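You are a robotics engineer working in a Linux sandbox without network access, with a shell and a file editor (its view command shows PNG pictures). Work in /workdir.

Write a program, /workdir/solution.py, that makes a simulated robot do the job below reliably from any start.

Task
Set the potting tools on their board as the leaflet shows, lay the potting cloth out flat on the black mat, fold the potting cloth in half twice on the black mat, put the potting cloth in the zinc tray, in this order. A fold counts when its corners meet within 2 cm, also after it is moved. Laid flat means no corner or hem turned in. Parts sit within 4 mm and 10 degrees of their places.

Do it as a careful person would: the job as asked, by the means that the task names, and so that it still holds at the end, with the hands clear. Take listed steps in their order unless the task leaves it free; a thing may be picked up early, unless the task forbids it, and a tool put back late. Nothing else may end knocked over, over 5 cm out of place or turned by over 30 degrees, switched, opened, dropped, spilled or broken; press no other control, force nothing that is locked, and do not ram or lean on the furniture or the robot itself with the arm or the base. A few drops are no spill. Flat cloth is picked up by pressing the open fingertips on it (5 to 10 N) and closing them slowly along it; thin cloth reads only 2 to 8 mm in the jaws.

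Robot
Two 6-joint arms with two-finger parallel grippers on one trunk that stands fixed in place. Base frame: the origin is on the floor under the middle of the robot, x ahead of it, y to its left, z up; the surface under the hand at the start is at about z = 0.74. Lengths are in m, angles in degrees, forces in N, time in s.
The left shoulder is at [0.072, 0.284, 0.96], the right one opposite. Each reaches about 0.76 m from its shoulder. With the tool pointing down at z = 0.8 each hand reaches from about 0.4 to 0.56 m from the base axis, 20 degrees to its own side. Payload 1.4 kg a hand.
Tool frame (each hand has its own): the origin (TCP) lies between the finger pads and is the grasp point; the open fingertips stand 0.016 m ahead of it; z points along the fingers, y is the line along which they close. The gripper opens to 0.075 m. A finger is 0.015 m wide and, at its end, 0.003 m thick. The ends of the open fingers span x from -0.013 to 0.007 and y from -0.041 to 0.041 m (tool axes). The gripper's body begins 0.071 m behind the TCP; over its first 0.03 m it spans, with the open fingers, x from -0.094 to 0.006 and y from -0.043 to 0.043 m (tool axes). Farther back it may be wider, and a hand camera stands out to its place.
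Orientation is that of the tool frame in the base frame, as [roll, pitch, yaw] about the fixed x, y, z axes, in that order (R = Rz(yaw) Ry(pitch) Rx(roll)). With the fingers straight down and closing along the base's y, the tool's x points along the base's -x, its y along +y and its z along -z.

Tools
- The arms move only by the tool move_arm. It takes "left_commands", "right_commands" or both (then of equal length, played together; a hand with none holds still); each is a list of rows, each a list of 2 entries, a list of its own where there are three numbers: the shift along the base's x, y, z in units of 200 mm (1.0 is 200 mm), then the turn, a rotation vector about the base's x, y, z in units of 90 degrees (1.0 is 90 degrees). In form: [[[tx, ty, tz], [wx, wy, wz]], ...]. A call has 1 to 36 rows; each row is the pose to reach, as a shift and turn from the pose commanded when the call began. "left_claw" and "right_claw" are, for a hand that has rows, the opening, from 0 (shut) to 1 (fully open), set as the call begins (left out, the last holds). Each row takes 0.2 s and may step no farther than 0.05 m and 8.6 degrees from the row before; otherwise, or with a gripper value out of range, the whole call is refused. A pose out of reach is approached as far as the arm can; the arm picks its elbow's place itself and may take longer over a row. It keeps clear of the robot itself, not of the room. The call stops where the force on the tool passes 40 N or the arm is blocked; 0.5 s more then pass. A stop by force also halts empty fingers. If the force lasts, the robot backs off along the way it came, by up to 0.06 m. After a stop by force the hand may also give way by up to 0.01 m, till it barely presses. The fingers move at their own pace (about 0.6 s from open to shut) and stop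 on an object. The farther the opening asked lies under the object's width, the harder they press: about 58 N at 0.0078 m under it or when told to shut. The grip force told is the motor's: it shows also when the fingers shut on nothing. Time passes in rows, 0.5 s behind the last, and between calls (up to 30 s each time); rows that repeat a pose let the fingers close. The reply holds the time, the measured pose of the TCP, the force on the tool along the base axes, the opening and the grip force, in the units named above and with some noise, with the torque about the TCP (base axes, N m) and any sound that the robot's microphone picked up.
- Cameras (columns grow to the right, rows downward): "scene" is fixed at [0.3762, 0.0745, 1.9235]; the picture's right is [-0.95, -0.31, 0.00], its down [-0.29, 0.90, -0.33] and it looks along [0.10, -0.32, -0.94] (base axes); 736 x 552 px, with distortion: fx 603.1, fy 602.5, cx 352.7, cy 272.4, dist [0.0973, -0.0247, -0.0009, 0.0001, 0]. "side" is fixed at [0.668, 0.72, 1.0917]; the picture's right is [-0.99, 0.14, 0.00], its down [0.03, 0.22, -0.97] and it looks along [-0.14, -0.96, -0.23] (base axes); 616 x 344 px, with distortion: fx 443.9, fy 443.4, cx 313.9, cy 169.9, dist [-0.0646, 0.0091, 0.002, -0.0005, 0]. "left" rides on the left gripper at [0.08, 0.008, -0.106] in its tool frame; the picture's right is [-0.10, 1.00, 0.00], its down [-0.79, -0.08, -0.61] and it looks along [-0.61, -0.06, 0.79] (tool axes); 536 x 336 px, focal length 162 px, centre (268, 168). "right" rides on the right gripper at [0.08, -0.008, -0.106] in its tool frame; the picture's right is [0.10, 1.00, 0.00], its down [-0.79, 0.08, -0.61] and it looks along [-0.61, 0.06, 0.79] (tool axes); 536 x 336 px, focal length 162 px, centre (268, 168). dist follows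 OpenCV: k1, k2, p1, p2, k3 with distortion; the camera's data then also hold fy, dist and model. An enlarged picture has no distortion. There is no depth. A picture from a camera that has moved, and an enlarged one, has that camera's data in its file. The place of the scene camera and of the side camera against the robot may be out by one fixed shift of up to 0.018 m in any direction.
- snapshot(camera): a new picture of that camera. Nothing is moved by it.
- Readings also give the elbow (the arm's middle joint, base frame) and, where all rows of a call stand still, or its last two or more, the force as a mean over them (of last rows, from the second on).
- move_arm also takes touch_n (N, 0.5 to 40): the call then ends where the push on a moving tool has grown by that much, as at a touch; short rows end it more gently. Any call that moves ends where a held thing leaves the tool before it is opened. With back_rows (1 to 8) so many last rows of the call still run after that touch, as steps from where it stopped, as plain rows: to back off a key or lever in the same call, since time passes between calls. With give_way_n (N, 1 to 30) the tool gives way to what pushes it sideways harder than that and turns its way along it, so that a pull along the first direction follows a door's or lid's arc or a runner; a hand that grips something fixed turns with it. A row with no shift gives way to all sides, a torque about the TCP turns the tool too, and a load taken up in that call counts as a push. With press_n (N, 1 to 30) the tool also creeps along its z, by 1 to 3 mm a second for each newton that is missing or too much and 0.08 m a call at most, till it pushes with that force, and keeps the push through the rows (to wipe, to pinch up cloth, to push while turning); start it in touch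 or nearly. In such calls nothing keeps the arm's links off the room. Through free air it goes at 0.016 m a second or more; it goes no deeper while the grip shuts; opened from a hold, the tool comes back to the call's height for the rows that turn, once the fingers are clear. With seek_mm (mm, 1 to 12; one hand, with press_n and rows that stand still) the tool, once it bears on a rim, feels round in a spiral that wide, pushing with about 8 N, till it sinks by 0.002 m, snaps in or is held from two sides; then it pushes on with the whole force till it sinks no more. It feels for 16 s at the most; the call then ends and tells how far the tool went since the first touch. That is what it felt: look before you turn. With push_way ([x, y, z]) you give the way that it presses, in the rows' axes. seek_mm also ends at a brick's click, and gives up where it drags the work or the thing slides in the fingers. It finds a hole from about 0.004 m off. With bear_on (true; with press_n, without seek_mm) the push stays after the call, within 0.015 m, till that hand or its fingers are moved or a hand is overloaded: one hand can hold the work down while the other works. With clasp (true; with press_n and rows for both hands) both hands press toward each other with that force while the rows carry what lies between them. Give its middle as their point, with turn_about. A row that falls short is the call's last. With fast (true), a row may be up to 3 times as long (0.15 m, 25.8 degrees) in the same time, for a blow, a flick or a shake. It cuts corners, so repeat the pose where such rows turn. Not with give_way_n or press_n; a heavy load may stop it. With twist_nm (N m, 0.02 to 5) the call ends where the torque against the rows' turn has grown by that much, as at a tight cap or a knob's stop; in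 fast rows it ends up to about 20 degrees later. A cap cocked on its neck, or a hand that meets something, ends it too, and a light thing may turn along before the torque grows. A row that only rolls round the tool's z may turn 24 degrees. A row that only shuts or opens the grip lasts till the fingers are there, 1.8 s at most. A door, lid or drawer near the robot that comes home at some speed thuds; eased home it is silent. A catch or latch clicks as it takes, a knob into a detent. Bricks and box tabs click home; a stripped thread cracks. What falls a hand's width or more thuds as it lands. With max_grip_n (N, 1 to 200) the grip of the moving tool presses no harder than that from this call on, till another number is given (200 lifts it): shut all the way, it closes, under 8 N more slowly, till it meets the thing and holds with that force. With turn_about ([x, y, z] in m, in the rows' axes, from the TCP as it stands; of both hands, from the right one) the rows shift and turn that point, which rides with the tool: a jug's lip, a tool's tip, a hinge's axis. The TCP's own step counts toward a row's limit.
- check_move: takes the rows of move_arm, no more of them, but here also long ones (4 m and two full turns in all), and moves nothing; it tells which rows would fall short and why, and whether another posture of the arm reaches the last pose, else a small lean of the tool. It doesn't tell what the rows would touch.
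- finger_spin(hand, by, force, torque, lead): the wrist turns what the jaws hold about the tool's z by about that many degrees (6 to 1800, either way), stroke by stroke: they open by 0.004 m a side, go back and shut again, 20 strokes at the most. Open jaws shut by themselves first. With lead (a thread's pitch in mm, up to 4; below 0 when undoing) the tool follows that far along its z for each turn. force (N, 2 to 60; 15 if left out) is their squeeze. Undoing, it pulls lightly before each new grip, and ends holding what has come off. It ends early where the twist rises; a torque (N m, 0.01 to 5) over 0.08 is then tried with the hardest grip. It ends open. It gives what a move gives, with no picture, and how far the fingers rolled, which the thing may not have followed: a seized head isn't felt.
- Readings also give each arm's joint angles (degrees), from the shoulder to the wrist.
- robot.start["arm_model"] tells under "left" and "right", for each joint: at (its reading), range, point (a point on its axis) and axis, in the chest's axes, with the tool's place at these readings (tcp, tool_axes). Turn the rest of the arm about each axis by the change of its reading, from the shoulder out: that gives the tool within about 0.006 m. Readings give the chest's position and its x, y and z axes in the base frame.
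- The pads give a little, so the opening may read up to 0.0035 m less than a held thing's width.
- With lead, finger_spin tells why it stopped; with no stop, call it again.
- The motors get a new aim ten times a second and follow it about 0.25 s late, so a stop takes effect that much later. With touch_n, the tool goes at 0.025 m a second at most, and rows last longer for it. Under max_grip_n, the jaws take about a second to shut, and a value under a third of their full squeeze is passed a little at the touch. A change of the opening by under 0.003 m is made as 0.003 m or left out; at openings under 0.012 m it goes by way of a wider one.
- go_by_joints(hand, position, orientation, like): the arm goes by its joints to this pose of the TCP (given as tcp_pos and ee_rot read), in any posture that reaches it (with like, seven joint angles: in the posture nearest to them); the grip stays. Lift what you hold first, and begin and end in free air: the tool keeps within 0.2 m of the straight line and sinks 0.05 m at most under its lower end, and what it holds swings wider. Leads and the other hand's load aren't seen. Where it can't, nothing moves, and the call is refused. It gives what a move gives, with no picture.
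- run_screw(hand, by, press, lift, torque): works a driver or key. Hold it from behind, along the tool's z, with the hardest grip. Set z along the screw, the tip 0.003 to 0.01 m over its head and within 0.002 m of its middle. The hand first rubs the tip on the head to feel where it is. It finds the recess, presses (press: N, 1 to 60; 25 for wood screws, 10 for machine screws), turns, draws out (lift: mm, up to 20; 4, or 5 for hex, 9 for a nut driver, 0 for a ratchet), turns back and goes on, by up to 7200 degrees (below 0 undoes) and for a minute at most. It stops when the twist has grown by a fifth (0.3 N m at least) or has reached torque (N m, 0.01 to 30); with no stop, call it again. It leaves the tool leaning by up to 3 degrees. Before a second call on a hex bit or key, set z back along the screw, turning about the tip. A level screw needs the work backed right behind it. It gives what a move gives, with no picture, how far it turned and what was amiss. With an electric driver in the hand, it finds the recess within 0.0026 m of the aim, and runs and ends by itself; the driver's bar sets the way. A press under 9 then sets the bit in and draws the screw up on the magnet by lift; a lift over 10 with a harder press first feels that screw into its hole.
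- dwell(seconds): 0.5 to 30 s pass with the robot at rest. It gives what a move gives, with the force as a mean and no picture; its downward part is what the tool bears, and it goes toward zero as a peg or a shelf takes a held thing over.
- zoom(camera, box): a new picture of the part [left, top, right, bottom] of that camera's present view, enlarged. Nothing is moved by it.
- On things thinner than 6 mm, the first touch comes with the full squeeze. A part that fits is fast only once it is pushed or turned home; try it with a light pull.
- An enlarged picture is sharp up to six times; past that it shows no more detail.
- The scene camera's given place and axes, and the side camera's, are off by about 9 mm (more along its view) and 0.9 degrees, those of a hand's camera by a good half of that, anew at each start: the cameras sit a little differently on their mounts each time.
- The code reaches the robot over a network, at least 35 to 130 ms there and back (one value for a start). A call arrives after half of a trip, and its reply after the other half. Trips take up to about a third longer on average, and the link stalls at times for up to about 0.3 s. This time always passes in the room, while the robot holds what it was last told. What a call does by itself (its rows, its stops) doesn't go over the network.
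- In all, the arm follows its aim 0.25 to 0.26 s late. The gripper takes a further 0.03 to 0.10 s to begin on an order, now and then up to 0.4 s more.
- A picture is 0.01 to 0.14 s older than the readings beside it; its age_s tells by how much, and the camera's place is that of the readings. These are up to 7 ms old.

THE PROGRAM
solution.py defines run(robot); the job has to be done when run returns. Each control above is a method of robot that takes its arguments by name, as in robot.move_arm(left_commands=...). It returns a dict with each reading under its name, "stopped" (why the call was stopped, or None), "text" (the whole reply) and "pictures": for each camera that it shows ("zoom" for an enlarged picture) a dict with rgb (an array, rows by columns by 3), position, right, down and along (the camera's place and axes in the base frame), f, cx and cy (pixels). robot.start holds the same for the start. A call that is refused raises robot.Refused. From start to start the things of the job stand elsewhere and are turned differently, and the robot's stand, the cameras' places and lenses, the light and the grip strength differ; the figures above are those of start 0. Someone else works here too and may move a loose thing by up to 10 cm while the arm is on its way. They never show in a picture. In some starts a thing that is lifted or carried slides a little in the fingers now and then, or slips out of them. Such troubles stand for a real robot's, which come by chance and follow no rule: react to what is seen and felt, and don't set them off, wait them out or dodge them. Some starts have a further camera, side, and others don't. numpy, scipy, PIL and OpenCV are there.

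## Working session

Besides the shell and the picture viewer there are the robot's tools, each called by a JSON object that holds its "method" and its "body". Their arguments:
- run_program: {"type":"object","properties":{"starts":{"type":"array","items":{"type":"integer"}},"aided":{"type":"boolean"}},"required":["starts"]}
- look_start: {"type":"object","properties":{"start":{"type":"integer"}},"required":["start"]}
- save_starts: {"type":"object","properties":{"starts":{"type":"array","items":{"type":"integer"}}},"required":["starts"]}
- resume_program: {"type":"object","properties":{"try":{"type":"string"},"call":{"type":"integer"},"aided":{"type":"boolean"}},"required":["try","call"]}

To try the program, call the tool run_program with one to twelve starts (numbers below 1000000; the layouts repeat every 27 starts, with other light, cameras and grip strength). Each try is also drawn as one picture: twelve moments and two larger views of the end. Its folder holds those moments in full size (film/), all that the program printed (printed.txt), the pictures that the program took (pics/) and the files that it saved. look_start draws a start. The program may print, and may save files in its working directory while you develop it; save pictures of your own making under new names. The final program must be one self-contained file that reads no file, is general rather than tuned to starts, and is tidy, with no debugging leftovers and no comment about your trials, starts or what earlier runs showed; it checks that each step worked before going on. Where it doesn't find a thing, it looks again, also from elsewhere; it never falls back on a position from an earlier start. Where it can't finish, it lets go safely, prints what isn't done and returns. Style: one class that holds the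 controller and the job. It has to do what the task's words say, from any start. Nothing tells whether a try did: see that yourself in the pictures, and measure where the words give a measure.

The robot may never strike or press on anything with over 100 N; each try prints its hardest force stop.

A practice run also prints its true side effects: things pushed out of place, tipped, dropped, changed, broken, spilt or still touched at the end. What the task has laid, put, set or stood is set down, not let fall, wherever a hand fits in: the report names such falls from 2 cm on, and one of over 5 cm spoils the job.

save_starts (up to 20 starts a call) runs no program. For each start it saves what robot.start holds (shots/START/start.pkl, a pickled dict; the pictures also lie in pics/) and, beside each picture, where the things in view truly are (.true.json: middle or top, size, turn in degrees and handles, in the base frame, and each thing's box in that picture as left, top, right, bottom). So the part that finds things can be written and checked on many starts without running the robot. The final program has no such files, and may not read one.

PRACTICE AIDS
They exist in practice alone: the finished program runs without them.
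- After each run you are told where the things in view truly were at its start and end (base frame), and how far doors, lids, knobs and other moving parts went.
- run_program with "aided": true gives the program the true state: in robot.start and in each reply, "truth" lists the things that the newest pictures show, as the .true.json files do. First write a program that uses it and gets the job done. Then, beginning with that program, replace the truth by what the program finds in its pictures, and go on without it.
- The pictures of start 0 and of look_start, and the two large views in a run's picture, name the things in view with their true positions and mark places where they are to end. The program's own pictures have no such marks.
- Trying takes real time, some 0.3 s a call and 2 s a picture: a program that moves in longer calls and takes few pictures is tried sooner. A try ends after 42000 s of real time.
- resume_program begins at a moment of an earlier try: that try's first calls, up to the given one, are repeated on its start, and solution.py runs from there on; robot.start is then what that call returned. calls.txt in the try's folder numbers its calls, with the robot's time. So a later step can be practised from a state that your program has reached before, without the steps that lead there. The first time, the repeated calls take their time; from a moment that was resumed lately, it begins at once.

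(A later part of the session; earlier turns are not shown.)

View /workdir/tmp/m.png

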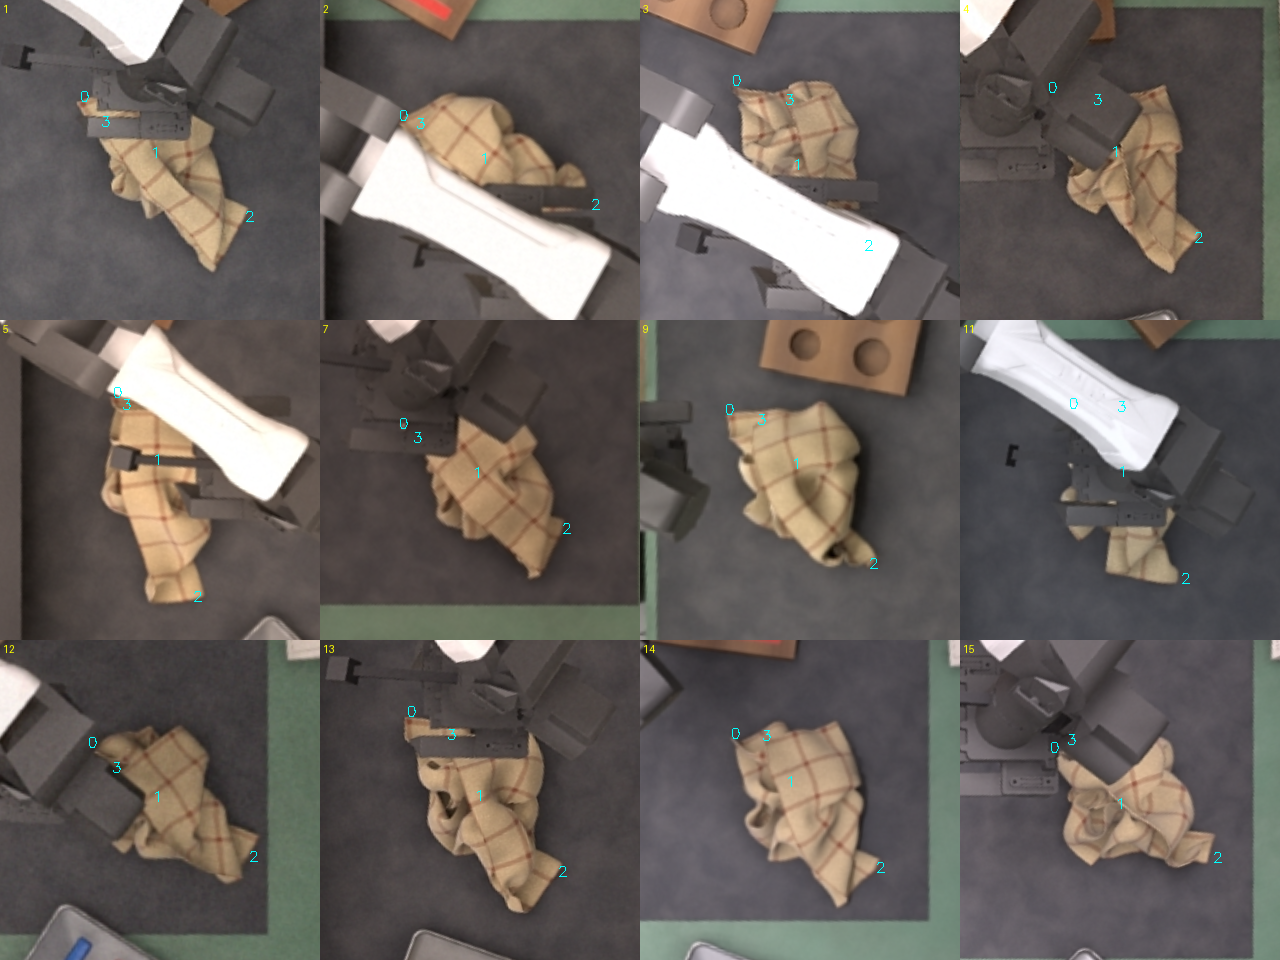

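```bash
cd /workdir && head -5 runs/009_start28/calls.txt && cat > exp/devhead.py <<'E'


import pickle, time, glob, os
from PIL import Image
np.set_printoptions(precision=3, suppress=True, linewidth=200)
LOG = open('dev.txt', 'w')
def log(*a):
    print(*a, file=LOG); LOG.flush()
def slim(cam):
    return {k: v for k, v in vars(cam).items() if k not in ('image', 'tones', 'maps')}
def things(r):
    return {t['name']: t for t in r['truth']}
class Counted:
    def __init__(s, robot):
        s._r = robot; s.start = robot.start; s.Refused = robot.Refused; s.n = 0; s.truth = {t['name']: t for t in robot.start.get('truth', [])}
    def __getattr__(s, k):
        f = getattr(s._r, k)
        def g(**a):
            s.n += 1
            r = f(**a)
            if r.get('truth'): s.truth.update({t['name']: t for t in r['truth']})
            if r.get('stopped'): log('   [stop]', s.n, r['stopped'])
            return r
        return g
def ck_key(r): return 'ck_%.1f_%.3f_%.3f' % (r['clock'], r['left_tcp_pos'][0], r['right_tcp_pos'][1])
def checkpoint(j, name=''):
    j.reading = j.robot.dwell(seconds=0.5)
    d = {k: v for k, v in vars(j).items() if k not in ('robot', 'reading', 'sightings')}
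    d['_n'] = j.robot.n; d['_pos'] = (j.reading['clock'], j.reading['left_tcp_pos'], j.reading['right_tcp_pos'])
    pickle.dump(d, open('ck_%d.pkl' % j.robot.n, 'wb')); log('CHECKPOINT', name, 'call', j.robot.n, 'clock', j.reading['clock'])
def restore(robot):
    r = robot.start; best = None
    for f in sorted(glob.glob('/workdir/runs/*/ck_*.pkl'))[::-1][:400]:
        d = pickle.load(open(f, 'rb')); c, l, rr = d['_pos']
        e = abs(c - r['clock']) * .01 + norm(np.subtract(l, r['left_tcp_pos'])) + norm(np.subtract(rr, r['right_tcp_pos']))
        if best is None or e < best[0]: best = (e, d, f)
        if e < 3e-4: break
    log('restored', best[2], best[0])
    j = PottingJob.__new__(PottingJob); vars(j).update(best[1]); j.robot = Counted(robot); j.robot.n = j._n; j.reading = r
    return j
def ortho_view(cam, T, half, res):
    xs = np.arange(-half, half, res) + res / 2
    X, Y = np.meshgrid(xs, xs[::-1]); return sample(cam.rgb, project(cam, apply(T, np.stack([X, Y, 0 * X], -1))))
def box_round(cam, P, margin=8):
    u = project(cam, P); lo = u.min(0) - margin; hi = u.max(0) + margin; h, w = cam.rgb.shape[:2]
    return [max(0, lo[0]), max(0, lo[1]), min(w, hi[0]), min(h, hi[1])]
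FRAMES = []
def frame(im, label=''):
    im = np.ascontiguousarray(im); cv2.putText(im, str(label), (4, 16), 0, .55, (255, 255, 0), 1)
    Image.fromarray(im).save('f_%03d.png' % len(FRAMES)); FRAMES.append(label)
E
cat > exp/c0.py <<'E'
def run(robot):
    j=PottingJob(Counted(robot))
    j.park(); j.survey(); m=j.calibrate(); log('miss',m)
    log('mat',j.mat[:3,3],np.degrees(heading(j.mat[:,0])))
    log(os.getcwd(),len(glob.glob('/workdir/runs/*')))
    sc=j.picture('scene'); c=np.array(j.robot.truth['potting cloth']['centre']);log(j.robot.truth['potting cloth'])
    frame(j.picture('scene',box_round(sc,box_corners(c,[.14,.14,.01]))).rgb)
    checkpoint(j)
E
./mk.sh c0
```

```text
1 4.6 s move_arm
2 4.7 s snapshot
3 10.2 s move_arm
4 10.3 s snapshot
5 12.7 s move_arm
```

{"method": "run_program", "body": {"starts": [1], "aided": true}}

```text
start 1: the program ran to its end; ended at 78 s after 43 calls; force stops 0; side effects: none; picture: runs/010_start1/film.png
truly, at the start (base frame, m): tool board middle [0.442, 0.427, 0.751], turned -147.0 degrees; red mini spade middle [0.462, -0.362, 0.753], turned -13.0 degrees; yellow mini rake middle [0.497, -0.204, 0.754], turned -13.0 degrees; blue mini brush middle [0.448, -0.414, 0.753], turned -13.0 degrees; purple mini dibber middle [0.484, -0.256, 0.753], turned -13.0 degrees; white mini fork middle [0.474, -0.309, 0.753], turned -13.0 degrees; squeeze bottle middle [0.593, -0.374, 0.807], turned -103.0 degrees; air blower middle [0.576, -0.446, 0.8], turned -103.0 degrees; sealed powder tub middle [0.609, -0.302, 0.767], turned -103.0 degrees; twine spool middle [0.625, -0.23, 0.769], turned -103.0 degrees; potting cloth middle [0.44, 0.089, 0.764], its own corners [[0.339, 0.162, 0.743], [0.428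, 0.092, 0.743], [0.546, 0.012, 0.743], [0.366, 0.131, 0.77]], 20% lying open; black mat top [0.436, 0.1, 0.742], turned -90.0 degrees; kit tray top [0.518, -0.319, 0.744], turned -103.0 degrees; zinc tray middle [0.518, -0.319, 0.748], turned -103.0 degrees
truly, at the end (base frame, m): tool board middle [0.442, 0.427, 0.751], turned -147.0 degrees; red mini spade middle [0.462, -0.362, 0.753], turned -13.0 degrees; yellow mini rake middle [0.497, -0.204, 0.754], turned -13.0 degrees; blue mini brush middle [0.448, -0.414, 0.753], turned -13.0 degrees; purple mini dibber middle [0.484, -0.256, 0.753], turned -13.0 degrees; white mini fork middle [0.474, -0.309, 0.753], turned -13.0 degrees; squeeze bottle middle [0.593, -0.374, 0.807], turned -103.0 degrees; air blower middle [0.576, -0.446, 0.8], turned -103.0 degrees; sealed powder tub middle [0.609, -0.302, 0.767], turned -103.0 degrees; twine spool middle [0.625, -0.23, 0.769], turned -103.0 degrees; potting cloth middle [0.44, 0.089, 0.764], its own corners [[0.339, 0.162, 0.743], [0.428, 0.092, 0.743], [0.546, 0.012, 0.743], [0.366, 0.131, 0.77]], 20% lying open; kit tray top [0.518, -0.319, 0.744], turned -103.0 degrees
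```

```bash
cd /workdir && cat runs/010_start1/dev.txt; ls runs/010_start1 | head -30; tail -2 runs/010_start1/calls.txt
```

```text
miss [1.159 0.992 0.931 1.173 1.804 1.296 0.841 0.427 1.987 2.301 1.798 1.684 1.367 2.663 1.839 1.027 1.324 2.069]
mat [0.434 0.097 0.742] -0.22971342893245095
/workdir/runs/010_start1 11
{'name': 'potting cloth', 'centre': [0.44, 0.089, 0.764], 'corners': [[0.458, 0.184, 0.773], [0.339, 0.162, 0.743], [0.506, -0.05, 0.747], [0.554, 0.029, 0.743]], 'top_z': 0.805, 'own_corners': [[0.339, 0.162, 0.743], [0.428, 0.092, 0.743], [0.546, 0.012, 0.743], [0.366, 0.131, 0.77]], 'lies_open': 0.2}
CHECKPOINT  call 43 clock 78.3
calls.txt
ck_43.pkl
dev.txt
f_000.png
film
film.png
pics
printed.txt
solution.py
42 76.8 s zoom
43 78.3 s dwell
```

View /workdir/runs/010_start1/f_000.png

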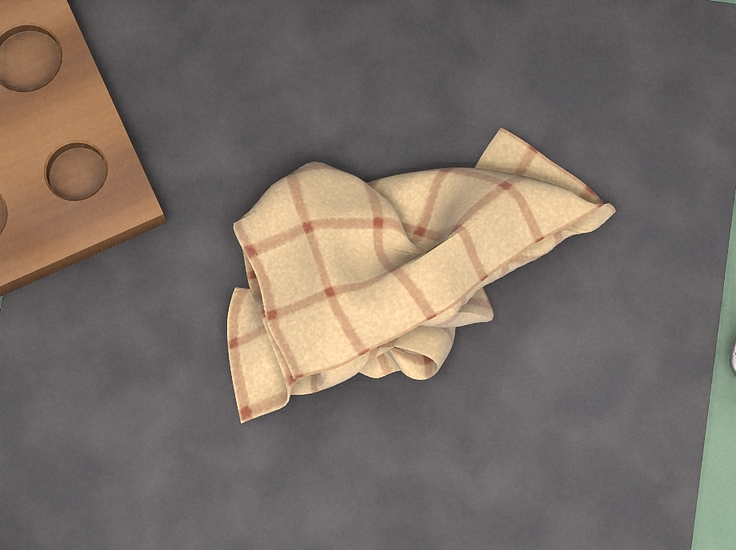

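```bash
cd /workdir && cat > exp/clib.py <<'E'
def top(j,label='',half=.3,res=.001,keep=True):
    sc=j.picture('scene');F=flat_pose(*j.mat[:3,3],0)
    z=j.picture('scene',box_round(sc,apply(F,box_corners([0,0,0],[half,half,0])),0))
    im=ortho_view(z,F,half,res).copy(); t=j.robot.truth['potting cloth']
    for k,p in enumerate(t['own_corners']):
        q=on_plane(z,project(z,p),MAT_Z)
        cv2.putText(im,str(k),(int((q[0]-F[0,3]+half)/res),int((half-(q[1]-F[1,3]))/res)),0,.5,(0,255,255))
    if keep: frame(im,'%s %.2f'%(label,t['lies_open']))
    log(label,'corners',np.array(t['own_corners']).tolist(),t['lies_open'],t['top_z'],'t',j.reading['clock'],'n',j.robot.n)
    return np.array(t['own_corners'])
def side(j,label='',name='side'):
    frame(j.robot.snapshot(camera=name)['pictures'][name]['rgb'],label)
    t=j.robot.truth['potting cloth'];log(label,'corners',np.array(t['own_corners']).tolist(),'tcp',j.where('left')[:3,3],j.where('right')[:3,3],j.gap('left'),j.gap('right'))
def goto(j,h,T,claw=None,**k):
    q,s=j.angles_for(h,T)
    if s<0: log('UNREACH',h,T[:3,3],s)
    return j.play({h:j.swing(h,q)},None if claw is None else {h:claw},free=True,**k)
def lines(j,goals,step=.04,claws=None,**k):
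    n=max(len(j.line(h,T,step)) for h,T in goals.items());paths={}
    for h,T in goals.items():
        S=j.where(h);q,s=j.angles_for(h,np.array([blend(S,T,(i+1)/n) for i in range(n)]));paths[h]=list(q)
        if s.min()<0: log('UNREACH line',h,T[:3,3],s.min())
    return j.play(paths,claws,**k)
def pinch(j,h,p,R,gap=.04,press=7,z=MAT_Z):
    T=pose(R,np.r_[p[:2],z]-R@[-.003,0,TIP])
    goto(j,h,shifted(T,[0,0,.09]),gap)
    lines(j,{h:shifted(T,[0,0,.012])},.025,free=True);j.settle(h,shifted(T,[0,0,.012]),.002,2)
    r=lines(j,{h:shifted(T,[0,0,-.02])},.004,touch_n=4);log('touch',r,apply(j.where(h),[-.003,0,TIP]),j.reading[h+'_ft_force'])
    z0=[[[0,0,0],[0,0,0]]]
    j.reading=j.robot.move_arm(**{h+'_commands':z0*4},press_n=press);log('press',apply(j.where(h),[-.003,0,TIP]),j.reading[h+'_ft_force'])
    j.reading=j.robot.move_arm(**{h+'_commands':z0*6,h+'_claw':0.},press_n=press);log('shut',apply(j.where(h),[-.003,0,TIP]),j.reading[h+'_ft_force'],j.gap(h),j.reading[h+'_grip_force'],j.reading['text'][-300:])
    j.aim[h]=j.motor_angles(h);j.aim_lost[h]=True
    return T
E
cat > mk.sh <<'E'
#!/bin/bash
cd /workdir; cat src/[a-y]_*.py exp/devhead.py $(for n in "$@"; do echo exp/$n.py; done) > solution.py
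E
cat > fm.py <<'E'
import sys,glob,os
from tools_m import montage
d=sorted(glob.glob('/workdir/runs/*'))[-1] if len(sys.argv)<4 else glob.glob('/workdir/runs/'+sys.argv[3]+'*')[0]
cols=int(sys.argv[1]) if len(sys.argv)>1 else 3; sc=float(sys.argv[2]) if len(sys.argv)>2 else .7
print(open(d+'/dev.txt').read()[-6000:])
f=sorted(glob.glob(d+'/f_*.png'))
if f: montage(f,'/workdir/tmp/m.png',cols,sc,[' ']*len(f))
E
cat > exp/c1.py <<'E'
def run(robot):
    j=restore(robot)
    C=top(j,'start')
    h='left';d=direction(np.radians(-50))
    T=pinch(j,h,C[0,:2]+.025*d,hand_axes(np.radians(-50),.0))
    side(j,'shut');side(j,'shut',h)
    lines(j,{h:shifted(T,[0,0,.1])},.02);side(j,'up',h);side(j,'up')
    lines(j,{h:pose(hand_axes(-.3,1.3),[.45,.1,1.28])},.03,still=4);side(j,'hang');side(j,'hang','scene')
    checkpoint(j)
E
./mk.sh clib c1
```

```text
(no output)
```

{"method": "resume_program", "body": {"try": "010_start1", "call": 43, "aided": true}}

```text
start 1: the program ran to its end; ended at 102 s after 17 calls; force stops 0; side effects: potting cloth is still touched; picture: runs/011_start1/film.png
truly, at the start (base frame, m): tool board middle [0.442, 0.427, 0.751], turned -147.0 degrees; red mini spade middle [0.462, -0.362, 0.753], turned -13.0 degrees; yellow mini rake middle [0.497, -0.204, 0.754], turned -13.0 degrees; blue mini brush middle [0.448, -0.414, 0.753], turned -13.0 degrees; purple mini dibber middle [0.484, -0.256, 0.753], turned -13.0 degrees; white mini fork middle [0.474, -0.309, 0.753], turned -13.0 degrees; squeeze bottle middle [0.593, -0.374, 0.807], turned -103.0 degrees; air blower middle [0.576, -0.446, 0.8], turned -103.0 degrees; sealed powder tub middle [0.609, -0.302, 0.767], turned -103.0 degrees; twine spool middle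 [0.625, -0.23, 0.769], turned -103.0 degrees; potting cloth middle [0.44, 0.089, 0.764], its own corners [[0.339, 0.162, 0.743], [0.428, 0.092, 0.743], [0.546, 0.012, 0.743], [0.366, 0.131, 0.77]], 20% lying open; black mat top [0.436, 0.1, 0.742], turned -90.0 degrees; kit tray top [0.518, -0.319, 0.744], turned -103.0 degrees; zinc tray middle [0.518, -0.319, 0.748], turned -103.0 degrees
truly, at the end (base frame, m): tool board middle [0.442, 0.427, 0.751], turned -147.0 degrees; red mini spade middle [0.462, -0.362, 0.753], turned -13.0 degrees; yellow mini rake middle [0.497, -0.204, 0.754], turned -13.0 degrees; blue mini brush middle [0.448, -0.414, 0.753], turned -13.0 degrees; purple mini dibber middle [0.484, -0.256, 0.753], turned -13.0 degrees; white mini fork middle [0.474, -0.309, 0.753], turned -13.0 degrees; squeeze bottle middle [0.593, -0.374, 0.807], turned -103.0 degrees; air blower middle [0.576, -0.446, 0.8], turned -103.0 degrees; sealed powder tub middle [0.609, -0.302, 0.767], turned -103.0 degrees; twine spool middle [0.625, -0.23, 0.769], turned -103.0 degrees; potting cloth middle [0.479, 0.092, 1.107], its own corners [[0.463, 0.098, 1.229], [0.46, 0.135, 0.94], [0.421, 0.101, 0.946], [0.45, 0.102, 1.276]], 8% lying open; black mat top [0.436, 0.1, 0.742], turned -90.0 degrees; kit tray top [0.518, -0.319, 0.744], turned -103.0 degrees
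```

```bash
cd /workdir && python3 fm.py 3 .7
```

```text
restored /workdir/runs/010_start1/ck_43.pkl 0.00031462643699417596
start corners [[0.339, 0.162, 0.743], [0.428, 0.092, 0.743], [0.546, 0.012, 0.743], [0.366, 0.131, 0.77]] 0.2 0.805 t 78.3 n 45
   [stop] 49 stopped in row 6 (left hand): the force on the tool changed by as much as was asked; the commanded pose now lies on the row's line, as far along as the tool got
touch stopped in row 6 (left hand): the force on the tool changed by as much as was asked; the commanded pose now lies on the row's line, as far along as the tool got [0.356 0.144 0.746] [-0.2, -0.4, 4.7]
press [0.356 0.144 0.746] [-1.1, -0.4, 4.4]
shut [0.359 0.145 0.746] [-0.5, 1.3, 8.2] 0.002 55.1 5
right_grip_force: 0.0
right_joint angles: [-99.9, -5.0, 0.0, 105.3, 70.1, 90.2, 0.1]
right_elbow: [0.0611, -0.2971, 1.2231]
left joints allow a turn about the tool's z of: [100.0, -140.0]
chest position: [-0.0, -0.0001, 0.9601]
chest axes: [[1.0, 0.0, 0.0001], [0.0, 1.0, 0.0], [-0.0001, 0.0, 1.0]]
shut corners [[0.345, 0.166, 0.743], [0.43, 0.087, 0.743], [0.546, 0.013, 0.743], [0.376, 0.132, 0.76]] tcp [0.356 0.147 0.762] [ 0.013 -0.524  0.993] 0.002 0.075
shut corners [[0.345, 0.166, 0.743], [0.43, 0.087, 0.743], [0.546, 0.013, 0.743], [0.376, 0.132, 0.76]] tcp [0.356 0.147 0.762] [ 0.013 -0.524  0.993] 0.002 0.075
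up corners [[0.336, 0.157, 0.808], [0.428, 0.087, 0.743], [0.544, 0.018, 0.743], [0.366, 0.129, 0.836]] tcp [0.348 0.144 0.84 ] [ 0.013 -0.524  0.993] 0.002 0.075
up corners [[0.336, 0.157, 0.808], [0.428, 0.087, 0.743], [0.544, 0.018, 0.743], [0.366, 0.129, 0.836]] tcp [0.348 0.144 0.84 ] [ 0.013 -0.524  0.993] 0.002 0.075
hang corners [[0.463, 0.098, 1.229], [0.462, 0.134, 0.94], [0.423, 0.105, 0.946], [0.45, 0.102, 1.276]] tcp [0.446 0.101 1.256] [ 0.013 -0.524  0.993] 0.0018 0.075
hang corners [[0.463, 0.098, 1.229], [0.454, 0.136, 0.94], [0.418, 0.098, 0.946], [0.45, 0.102, 1.276]] tcp [0.446 0.101 1.256] [ 0.013 -0.524  0.993] 0.0018 0.075
CHECKPOINT  call 60 clock 101.5
```

View /workdir/tmp/m.png

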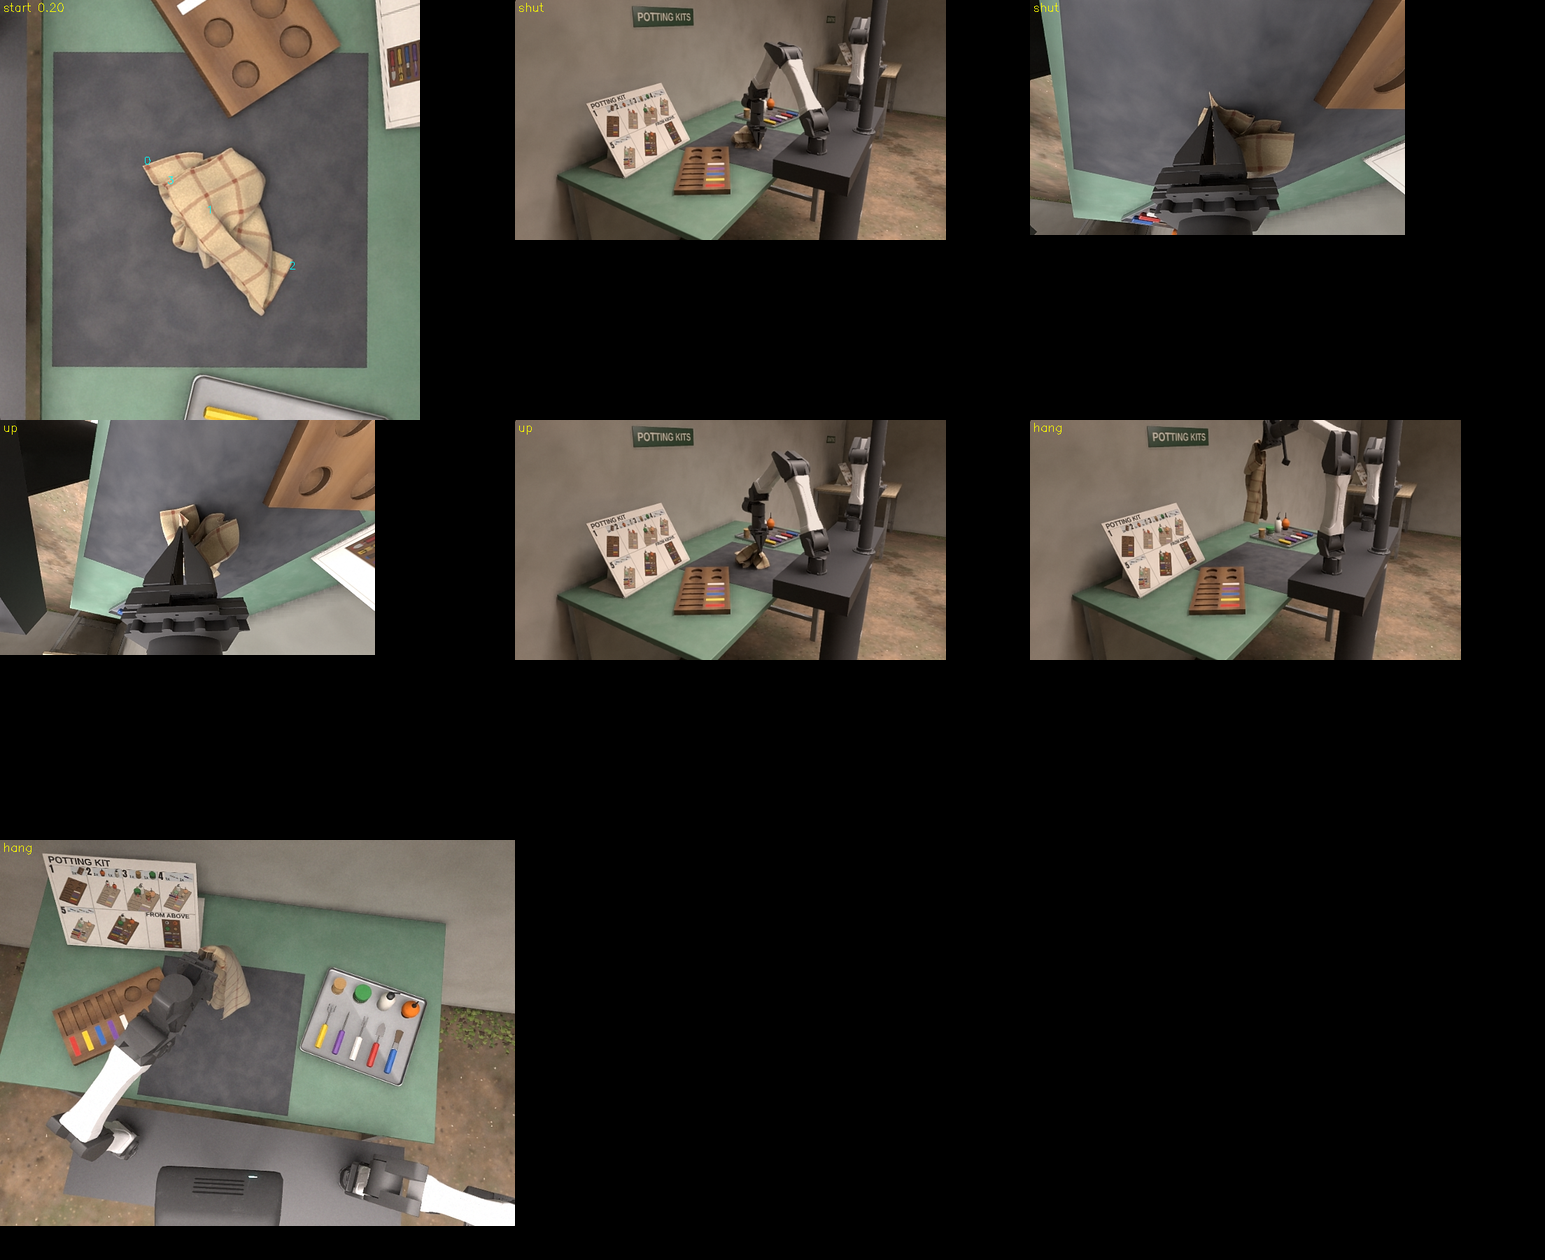

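```bash
cd /workdir && cat > t12.py <<'E'
exec(open('dev.py').read())
im=np.full((4*330,7*220,3),255,np.uint8)
for i in range(27):
    t=truth(i)
    for k in (27+i,):
        if k<40: t={**truth(k),**t}
    ox,oy=(i%7)*220+20,(i//7)*330+175
    P=lambda p:(int(ox+p[0]*190),int(oy-p[1]*190))
    def rect(c,s,yaw,col):
        T=flat_pose(c[0],c[1],0,np.radians(yaw));pts=apply(T,np.array([[1,1,0],[1,-1,0],[-1,-1,0],[-1,1,0]])*np.r_[s[:2],0]/2)
        cv2.polylines(im,[np.array([P(p) for p in pts])],True,col,1);return T
    rect([.04,0],np.array([.24,.86]),0,(150,150,150))
    if 'black mat' in t: m=t['black mat'];rect(m['top'],np.array(m['size']),m['yaw'],(0,0,0))
    else: m=None
    b=t.get('tool board')
    if b:
        T=rect(b['centre'],np.array(b['size']),b['yaw'],(160,80,0))
        for w in ((.041,.136),(-.043,.136)): cv2.circle(im,P(apply(T,[*w,0])),3,(255,0,0),-1)
    b=t.get('zinc tray')
    if b: rect(b['centre'],np.array(b['size']),b['yaw'],(0,0,255))
    for n in ('air blower','squeeze bottle'):
        if n in t: cv2.circle(im,P(t[n]['centre']),3,(255,0,0),-1)
    for h in HANDS:
        cv2.circle(im,P(SHOULDER[h]),3,(0,0,0),-1); cv2.ellipse(im,P(SHOULDER[h]),(int(.68*190),)*2,0,-60,60,(0,180,0) if h=='left' else (200,0,200))
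    cv2.putText(im,str(i),(ox,oy-140),0,.6,(0,0,0))
    if m: print(i,m['top'][:2],m['yaw'],[round(norm(np.array(m['top'][:2])-SHOULDER[h][:2]),2) for h in HANDS],end=' | ')
save('tmp/m.png',im)
E
python3 t12.py
```

```text
0 [0.379, -0.308] -135.0 [0.69, 0.32] | 1 [0.436, 0.1] -90.0 [0.43, 0.55] | 2 [0.386, 0.15] -90.0 [0.36, 0.56] | 3 [0.386, 0.15] -90.0 [0.36, 0.56] | 4 [0.536, 0.1] -90.0 [0.52, 0.62] | 5 [0.386, 0.05] -90.0 [0.41, 0.48] | 6 [0.379, 0.308] -45.0 [0.32, 0.69] | 7 [0.486, 0.15] -90.0 [0.45, 0.62] | 8 [0.379, 0.238] -45.0 [0.32, 0.63] | 9 [0.486, 0.15] -90.0 [0.45, 0.62] | 11 [0.436, 0.1] -90.0 [0.43, 0.55] | 12 [0.436, 0.1] -90.0 [0.43, 0.55] | 13 [0.436, 0.0] -90.0 [0.48, 0.48] | 14 [0.486, -0.05] -90.0 [0.55, 0.49] | 15 [0.486, 0.15] -90.0 [0.45, 0.62] | 16 [0.386, -0.05] -90.0 [0.48, 0.41] | 17 [0.486, -0.05] -90.0 [0.55, 0.49] | 18 [0.386, 0.15] -90.0 [0.36, 0.56] | 19 [0.486, 0.05] -90.0 [0.49, 0.55] | 20 [0.386, -0.05] -90.0 [0.48, 0.41] | 21 [0.436, 0.2] -90.0 [0.39, 0.63] | 22 [0.486, 0.05] -90.0 [0.49, 0.55] | 23 [0.436, 0.1] -90.0 [0.43, 0.55] | 24 [0.386, 0.15] -90.0 [0.36, 0.56] | 25 [0.386, 0.25] -90.0 [0.33, 0.64] | 26 [0.486, 0.0] -90.0 [0.52, 0.52] | 
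```

View /workdir/tmp/m.png

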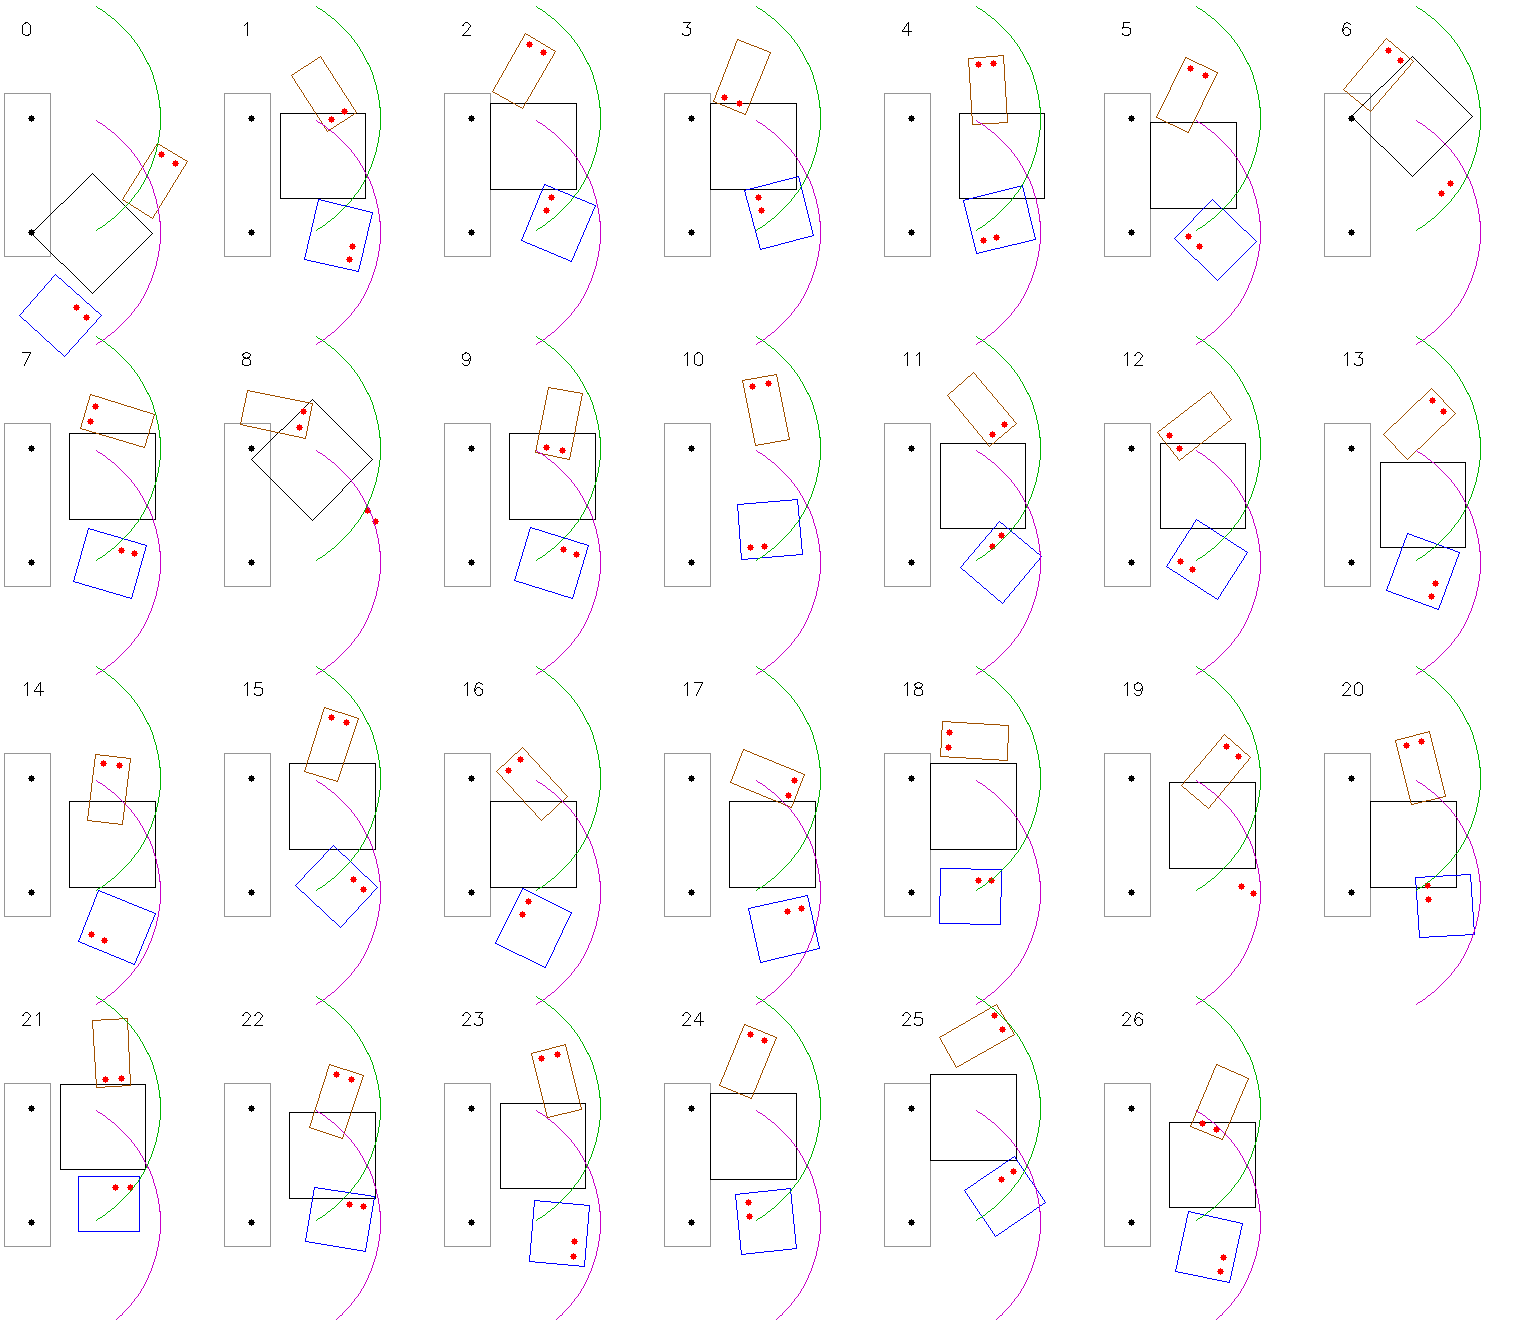

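```bash
cd /workdir && cat >> exp/clib.py <<'E'
def auto_pose(j,h,p,rel=0.):
    out=heading(np.asarray(p)[:2]-SHOULDER[h][:2])
    for lean in np.radians(np.arange(0,121,5)):
        R=hand_axes(out+rel,lean,out);T=pose(R,np.asarray(p)-R@[-.003,0,TIP])
        if j.angles_for(h,T)[1]>.12: return T
    log('no pose',p);return T
def rel_of(j,h):
    return j.motor_angles(h)[5]
def carry(j,h,pts,step=.03,rel=None,**k):
    S=j.where(h);path=[];p0=apply(S,[-.003,0,TIP])
    rel=wrap(heading(-S[:,0])-heading(p0-SHOULDER[h])) if rel is None else rel
    for p in pts:
        n=math.ceil(norm(np.subtract(p,p0))/.06)
        for i in range(n):
            T=auto_pose(j,h,p0+(np.array(p)-p0)*(i+1)/n,rel);path+=j.line(h,T,step,S);S=T
        p0=np.array(p)
    j.play({h:path},free=True,**k);return rel
def release(j,h,gap=.03):
    j.set_jaws(h,gap);T=j.where(h);lines(j,{h:shifted(T,[0,0,.1])},.03,free=True)
def pinch2(j,h,p,close_dir,gap=.03,**k):
    out=heading(np.asarray(p)[:2]-SHOULDER[h][:2]);yaw=close_dir+math.pi/2
    if abs(wrap(yaw-out))>math.pi/2: yaw+=math.pi
    for lean in np.radians(np.arange(0,41,5)):
        R=hand_axes(yaw,lean*np.sign(math.cos(yaw-out)))
        if min(j.angles_for(h,pose(R,np.r_[p[:2],z]))[1] for z in (.75,.85))>.05: break
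    return pinch(j,h,p,R,gap,**k)
E
sed -i "s/,j.reading\['text'\]\[-300:\])/)/" exp/clib.py
sed -i "s/log('   \[stop\]', s.n, r\['stopped'\])/log('   [stop]', s.n, r['stopped'][:70])/" exp/devhead.py
sed -i "s/log('touch',r,/log('touch',/" exp/clib.py
cat > exp/c2.py <<'E'
def run(robot):
    j=restore(robot)
    C=top(j,'start',keep=False)
    h='right';d=direction(np.radians(200))
    pinch2(j,h,C[2,:2]+.018*d,np.radians(200)+1.57)
    side(j,'shut',h)
    rel=carry(j,h,[[.53,.0,.9],[.5,.1,1.25]],still=5);side(j,'hang')
    carry(j,h,[[.58,.2,1.21],[.32,-.06,.80],[.28,-.08,.755]],rel=rel)
    release(j,h);j.park([h]);C=top(j,'laid')
    checkpoint(j)
    h='left';d=unit(C[2,:2]-C[0,:2])
    pinch2(j,h,C[0,:2]+.02*d,heading(d)+1.57)
    rel=carry(j,h,[[.5,.1,.9],[.45,.05,1.25]],still=5);side(j,'hang')
    carry(j,h,[[.28,-.06,1.21],[.56,.2,.80],[.6,.22,.755]],rel=rel)
    release(j,h);j.park([h]);C=top(j,'laid')
    checkpoint(j)
E
./mk.sh clib c2
```

```text
(no output)
```

{"method": "resume_program", "body": {"try": "010_start1", "call": 43, "aided": true}}

```text
start 1: the program ran to its end; ended at 163 s after 34 calls; force stops 0; side effects: none; picture: runs/012_start1/film.png
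truly, at the start (base frame, m): tool board middle [0.442, 0.427, 0.751], turned -147.0 degrees; red mini spade middle [0.462, -0.362, 0.753], turned -13.0 degrees; yellow mini rake middle [0.497, -0.204, 0.754], turned -13.0 degrees; blue mini brush middle [0.448, -0.414, 0.753], turned -13.0 degrees; purple mini dibber middle [0.484, -0.256, 0.753], turned -13.0 degrees; white mini fork middle [0.474, -0.309, 0.753], turned -13.0 degrees; squeeze bottle middle [0.593, -0.374, 0.807], turned -103.0 degrees; air blower middle [0.576, -0.446, 0.8], turned -103.0 degrees; sealed powder tub middle [0.609, -0.302, 0.767], turned -103.0 degrees; twine spool middle [0.625, -0.23, 0.769], turned -103.0 degrees; potting cloth middle [0.44, 0.089, 0.764], its own corners [[0.339, 0.162, 0.743], [0.428, 0.092, 0.743], [0.546, 0.012, 0.743], [0.366, 0.131, 0.77]], 20% lying open; black mat top [0.436, 0.1, 0.742], turned -90.0 degrees; kit tray top [0.518, -0.319, 0.744], turned -103.0 degrees; zinc tray middle [0.518, -0.319, 0.748], turned -103.0 degrees
truly, at the end (base frame, m): tool board middle [0.442, 0.427, 0.751], turned -147.0 degrees; red mini spade middle [0.462, -0.362, 0.753], turned -13.0 degrees; yellow mini rake middle [0.497, -0.204, 0.754], turned -13.0 degrees; blue mini brush middle [0.448, -0.414, 0.753], turned -13.0 degrees; purple mini dibber middle [0.484, -0.256, 0.753], turned -13.0 degrees; white mini fork middle [0.474, -0.309, 0.753], turned -13.0 degrees; squeeze bottle middle [0.593, -0.374, 0.807], turned -103.0 degrees; air blower middle [0.576, -0.446, 0.8], turned -103.0 degrees; sealed powder tub middle [0.609, -0.302, 0.767], turned -103.0 degrees; twine spool middle [0.625, -0.23, 0.769], turned -103.0 degrees; potting cloth middle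 [0.392, 0.055, 0.756], its own corners [[0.559, 0.156, 0.745], [0.434, 0.16, 0.776], [0.265, -0.07, 0.749], [0.489, 0.045, 0.776]], 32% lying open; black mat top [0.436, 0.1, 0.742], turned -90.0 degrees; kit tray top [0.518, -0.319, 0.744], turned -103.0 degrees
```

```bash
cd /workdir && python3 fm.py 3 .7
```

```text
restored /workdir/runs/010_start1/ck_43.pkl 0.00031462643699417596
start corners [[0.339, 0.162, 0.743], [0.428, 0.092, 0.743], [0.546, 0.012, 0.743], [0.366, 0.131, 0.77]] 0.2 0.805 t 78.3 n 45
   [stop] 49 stopped in row 7 (right hand): the force on the tool changed by as muc
touch [0.528 0.006 0.745] [-1.7, -1.6, 2.8]
press [0.532 0.009 0.744] [-5.6, -3.3, 1.0]
shut [0.555 0.023 0.742] [-4.1, -3.1, 7.2] 0.002 16.9
shut corners [[0.339, 0.162, 0.743], [0.428, 0.092, 0.743], [0.57, 0.019, 0.743], [0.371, 0.121, 0.772]] tcp [0.014 0.534 0.993] [0.546 0.02  0.756] 0.075 0.002
hang corners [[0.426, 0.112, 0.743], [0.492, 0.125, 0.848], [0.525, 0.099, 1.193], [0.459, 0.141, 0.885]] tcp [0.014 0.534 0.993] [0.474 0.072 1.202] 0.075 0.002
laid corners [[0.552, 0.169, 0.746], [0.427, 0.162, 0.778], [0.265, -0.07, 0.748], [0.487, 0.046, 0.778]] 0.33 0.791 t 120.1 n 60
CHECKPOINT  call 61 clock 121.9
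   [stop] 66 stopped in row 8 (left hand): the force on the tool changed by as much
touch [0.539 0.158 0.744] [0.1, 0.3, 3.0]
press [0.539 0.159 0.744] [-1.2, 0.1, 4.6]
shut [0.54  0.158 0.742] [-4.4, 2.0, 8.0] 0.0 42.5
hang corners [[0.559, 0.156, 0.745], [0.434, 0.16, 0.776], [0.265, -0.07, 0.749], [0.489, 0.045, 0.776]] tcp [0.436 0.056 1.224] [ 0.009 -0.526  1.008] 0.0 0.03
UNREACH line left [0.598 0.216 0.876] -0.25894566511676365
laid corners [[0.559, 0.156, 0.745], [0.434, 0.16, 0.776], [0.265, -0.07, 0.749], [0.489, 0.045, 0.776]] 0.32 0.791 t 161.0 n 76
CHECKPOINT  call 77 clock 162.9
```

View /workdir/tmp/m.png

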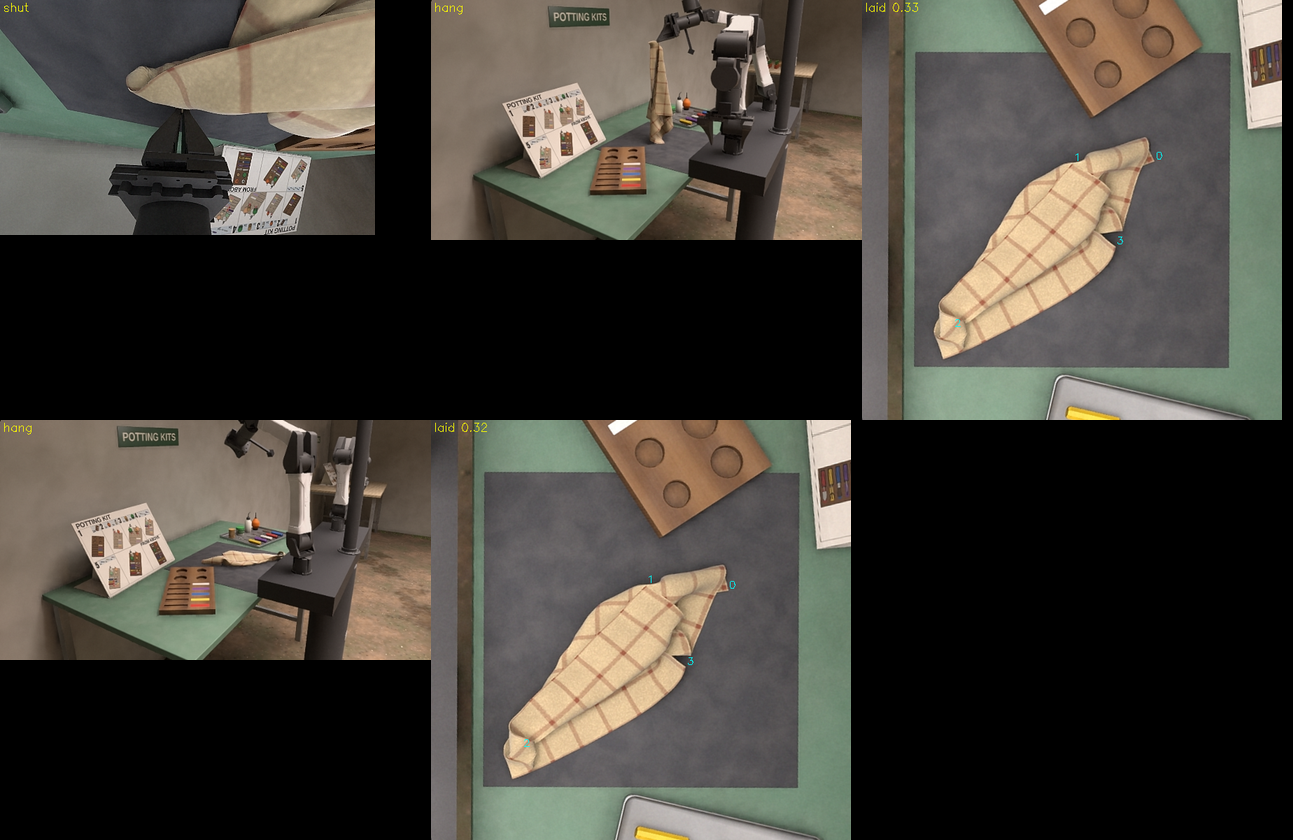

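```bash
cd /workdir && sed -i "s/press_n=press)/press_n=press,push_way=[0,0,-1])/g" exp/clib.py && cat > exp/c3.py <<'E'
def run(robot):
    t0=time.time()
    j=restore(robot)
    C=top(j,'start',keep=False)
    mid=(C[0]+C[2])/2;ax=unit((C[0]-C[2])*[1,1,0]);n=np.cross(UP,ax)
    for k,h,s in ((1,'left',1),(3,'right',-1)):
        d=-ax[:2]
        pinch2(j,h,C[k,:2]+.022*d,heading(d))
        side(j,'shut',h)
        p=apply(j.where(h),[0,0,TIP]);g=mid+s*n*.2;g[2]=.755
        rel=carry(j,h,[p+[0,0,.06]]);side(j,'up',h)
        carry(j,h,[(p+g)/2+[0,0,.09],g],rel=rel)
        release(j,h);j.park([h]);C=top(j,'laid')
    checkpoint(j);log(time.time()-t0)
E
./mk.sh clib c3
```

```text
(no output)
```

{"method": "resume_program", "body": {"try": "012_start1", "call": 61, "aided": true}}

```text
start 1: the program ran to its end; ended at 191 s after 35 calls; force stops 0; side effects: none; picture: runs/013_start1/film.png
truly, at the start (base frame, m): tool board middle [0.442, 0.427, 0.751], turned -147.0 degrees; red mini spade middle [0.462, -0.362, 0.753], turned -13.0 degrees; yellow mini rake middle [0.497, -0.204, 0.754], turned -13.0 degrees; blue mini brush middle [0.448, -0.414, 0.753], turned -13.0 degrees; purple mini dibber middle [0.484, -0.256, 0.753], turned -13.0 degrees; white mini fork middle [0.474, -0.309, 0.753], turned -13.0 degrees; squeeze bottle middle [0.593, -0.374, 0.807], turned -103.0 degrees; air blower middle [0.576, -0.446, 0.8], turned -103.0 degrees; sealed powder tub middle [0.609, -0.302, 0.767], turned -103.0 degrees; twine spool middle [0.625, -0.23, 0.769], turned -103.0 degrees; potting cloth middle [0.44, 0.089, 0.764], its own corners [[0.339, 0.162, 0.743], [0.428, 0.092, 0.743], [0.546, 0.012, 0.743], [0.366, 0.131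, 0.77]], 20% lying open; black mat top [0.436, 0.1, 0.742], turned -90.0 degrees; kit tray top [0.518, -0.319, 0.744], turned -103.0 degrees; zinc tray middle [0.518, -0.319, 0.748], turned -103.0 degrees
truly, at the end (base frame, m): tool board middle [0.442, 0.427, 0.751], turned -147.0 degrees; red mini spade middle [0.462, -0.362, 0.753], turned -13.0 degrees; yellow mini rake middle [0.497, -0.204, 0.754], turned -13.0 degrees; blue mini brush middle [0.448, -0.414, 0.753], turned -13.0 degrees; purple mini dibber middle [0.484, -0.256, 0.753], turned -13.0 degrees; white mini fork middle [0.474, -0.309, 0.753], turned -13.0 degrees; squeeze bottle middle [0.593, -0.374, 0.807], turned -103.0 degrees; air blower middle [0.576, -0.446, 0.8], turned -103.0 degrees; sealed powder tub middle [0.609, -0.302, 0.767], turned -103.0 degrees; twine spool middle [0.625, -0.23, 0.769], turned -103.0 degrees; potting cloth middle [0.465, -0.006, 0.757], its own corners [[0.566, 0.16, 0.745], [0.508, 0.081, 0.774], [0.321, -0.082, 0.749], [0.556, -0.104, 0.754]], 31% lying open; black mat top [0.436, 0.1, 0.742], turned -90.0 degrees; kit tray top [0.518, -0.319, 0.744], turned -103.0 degrees
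```

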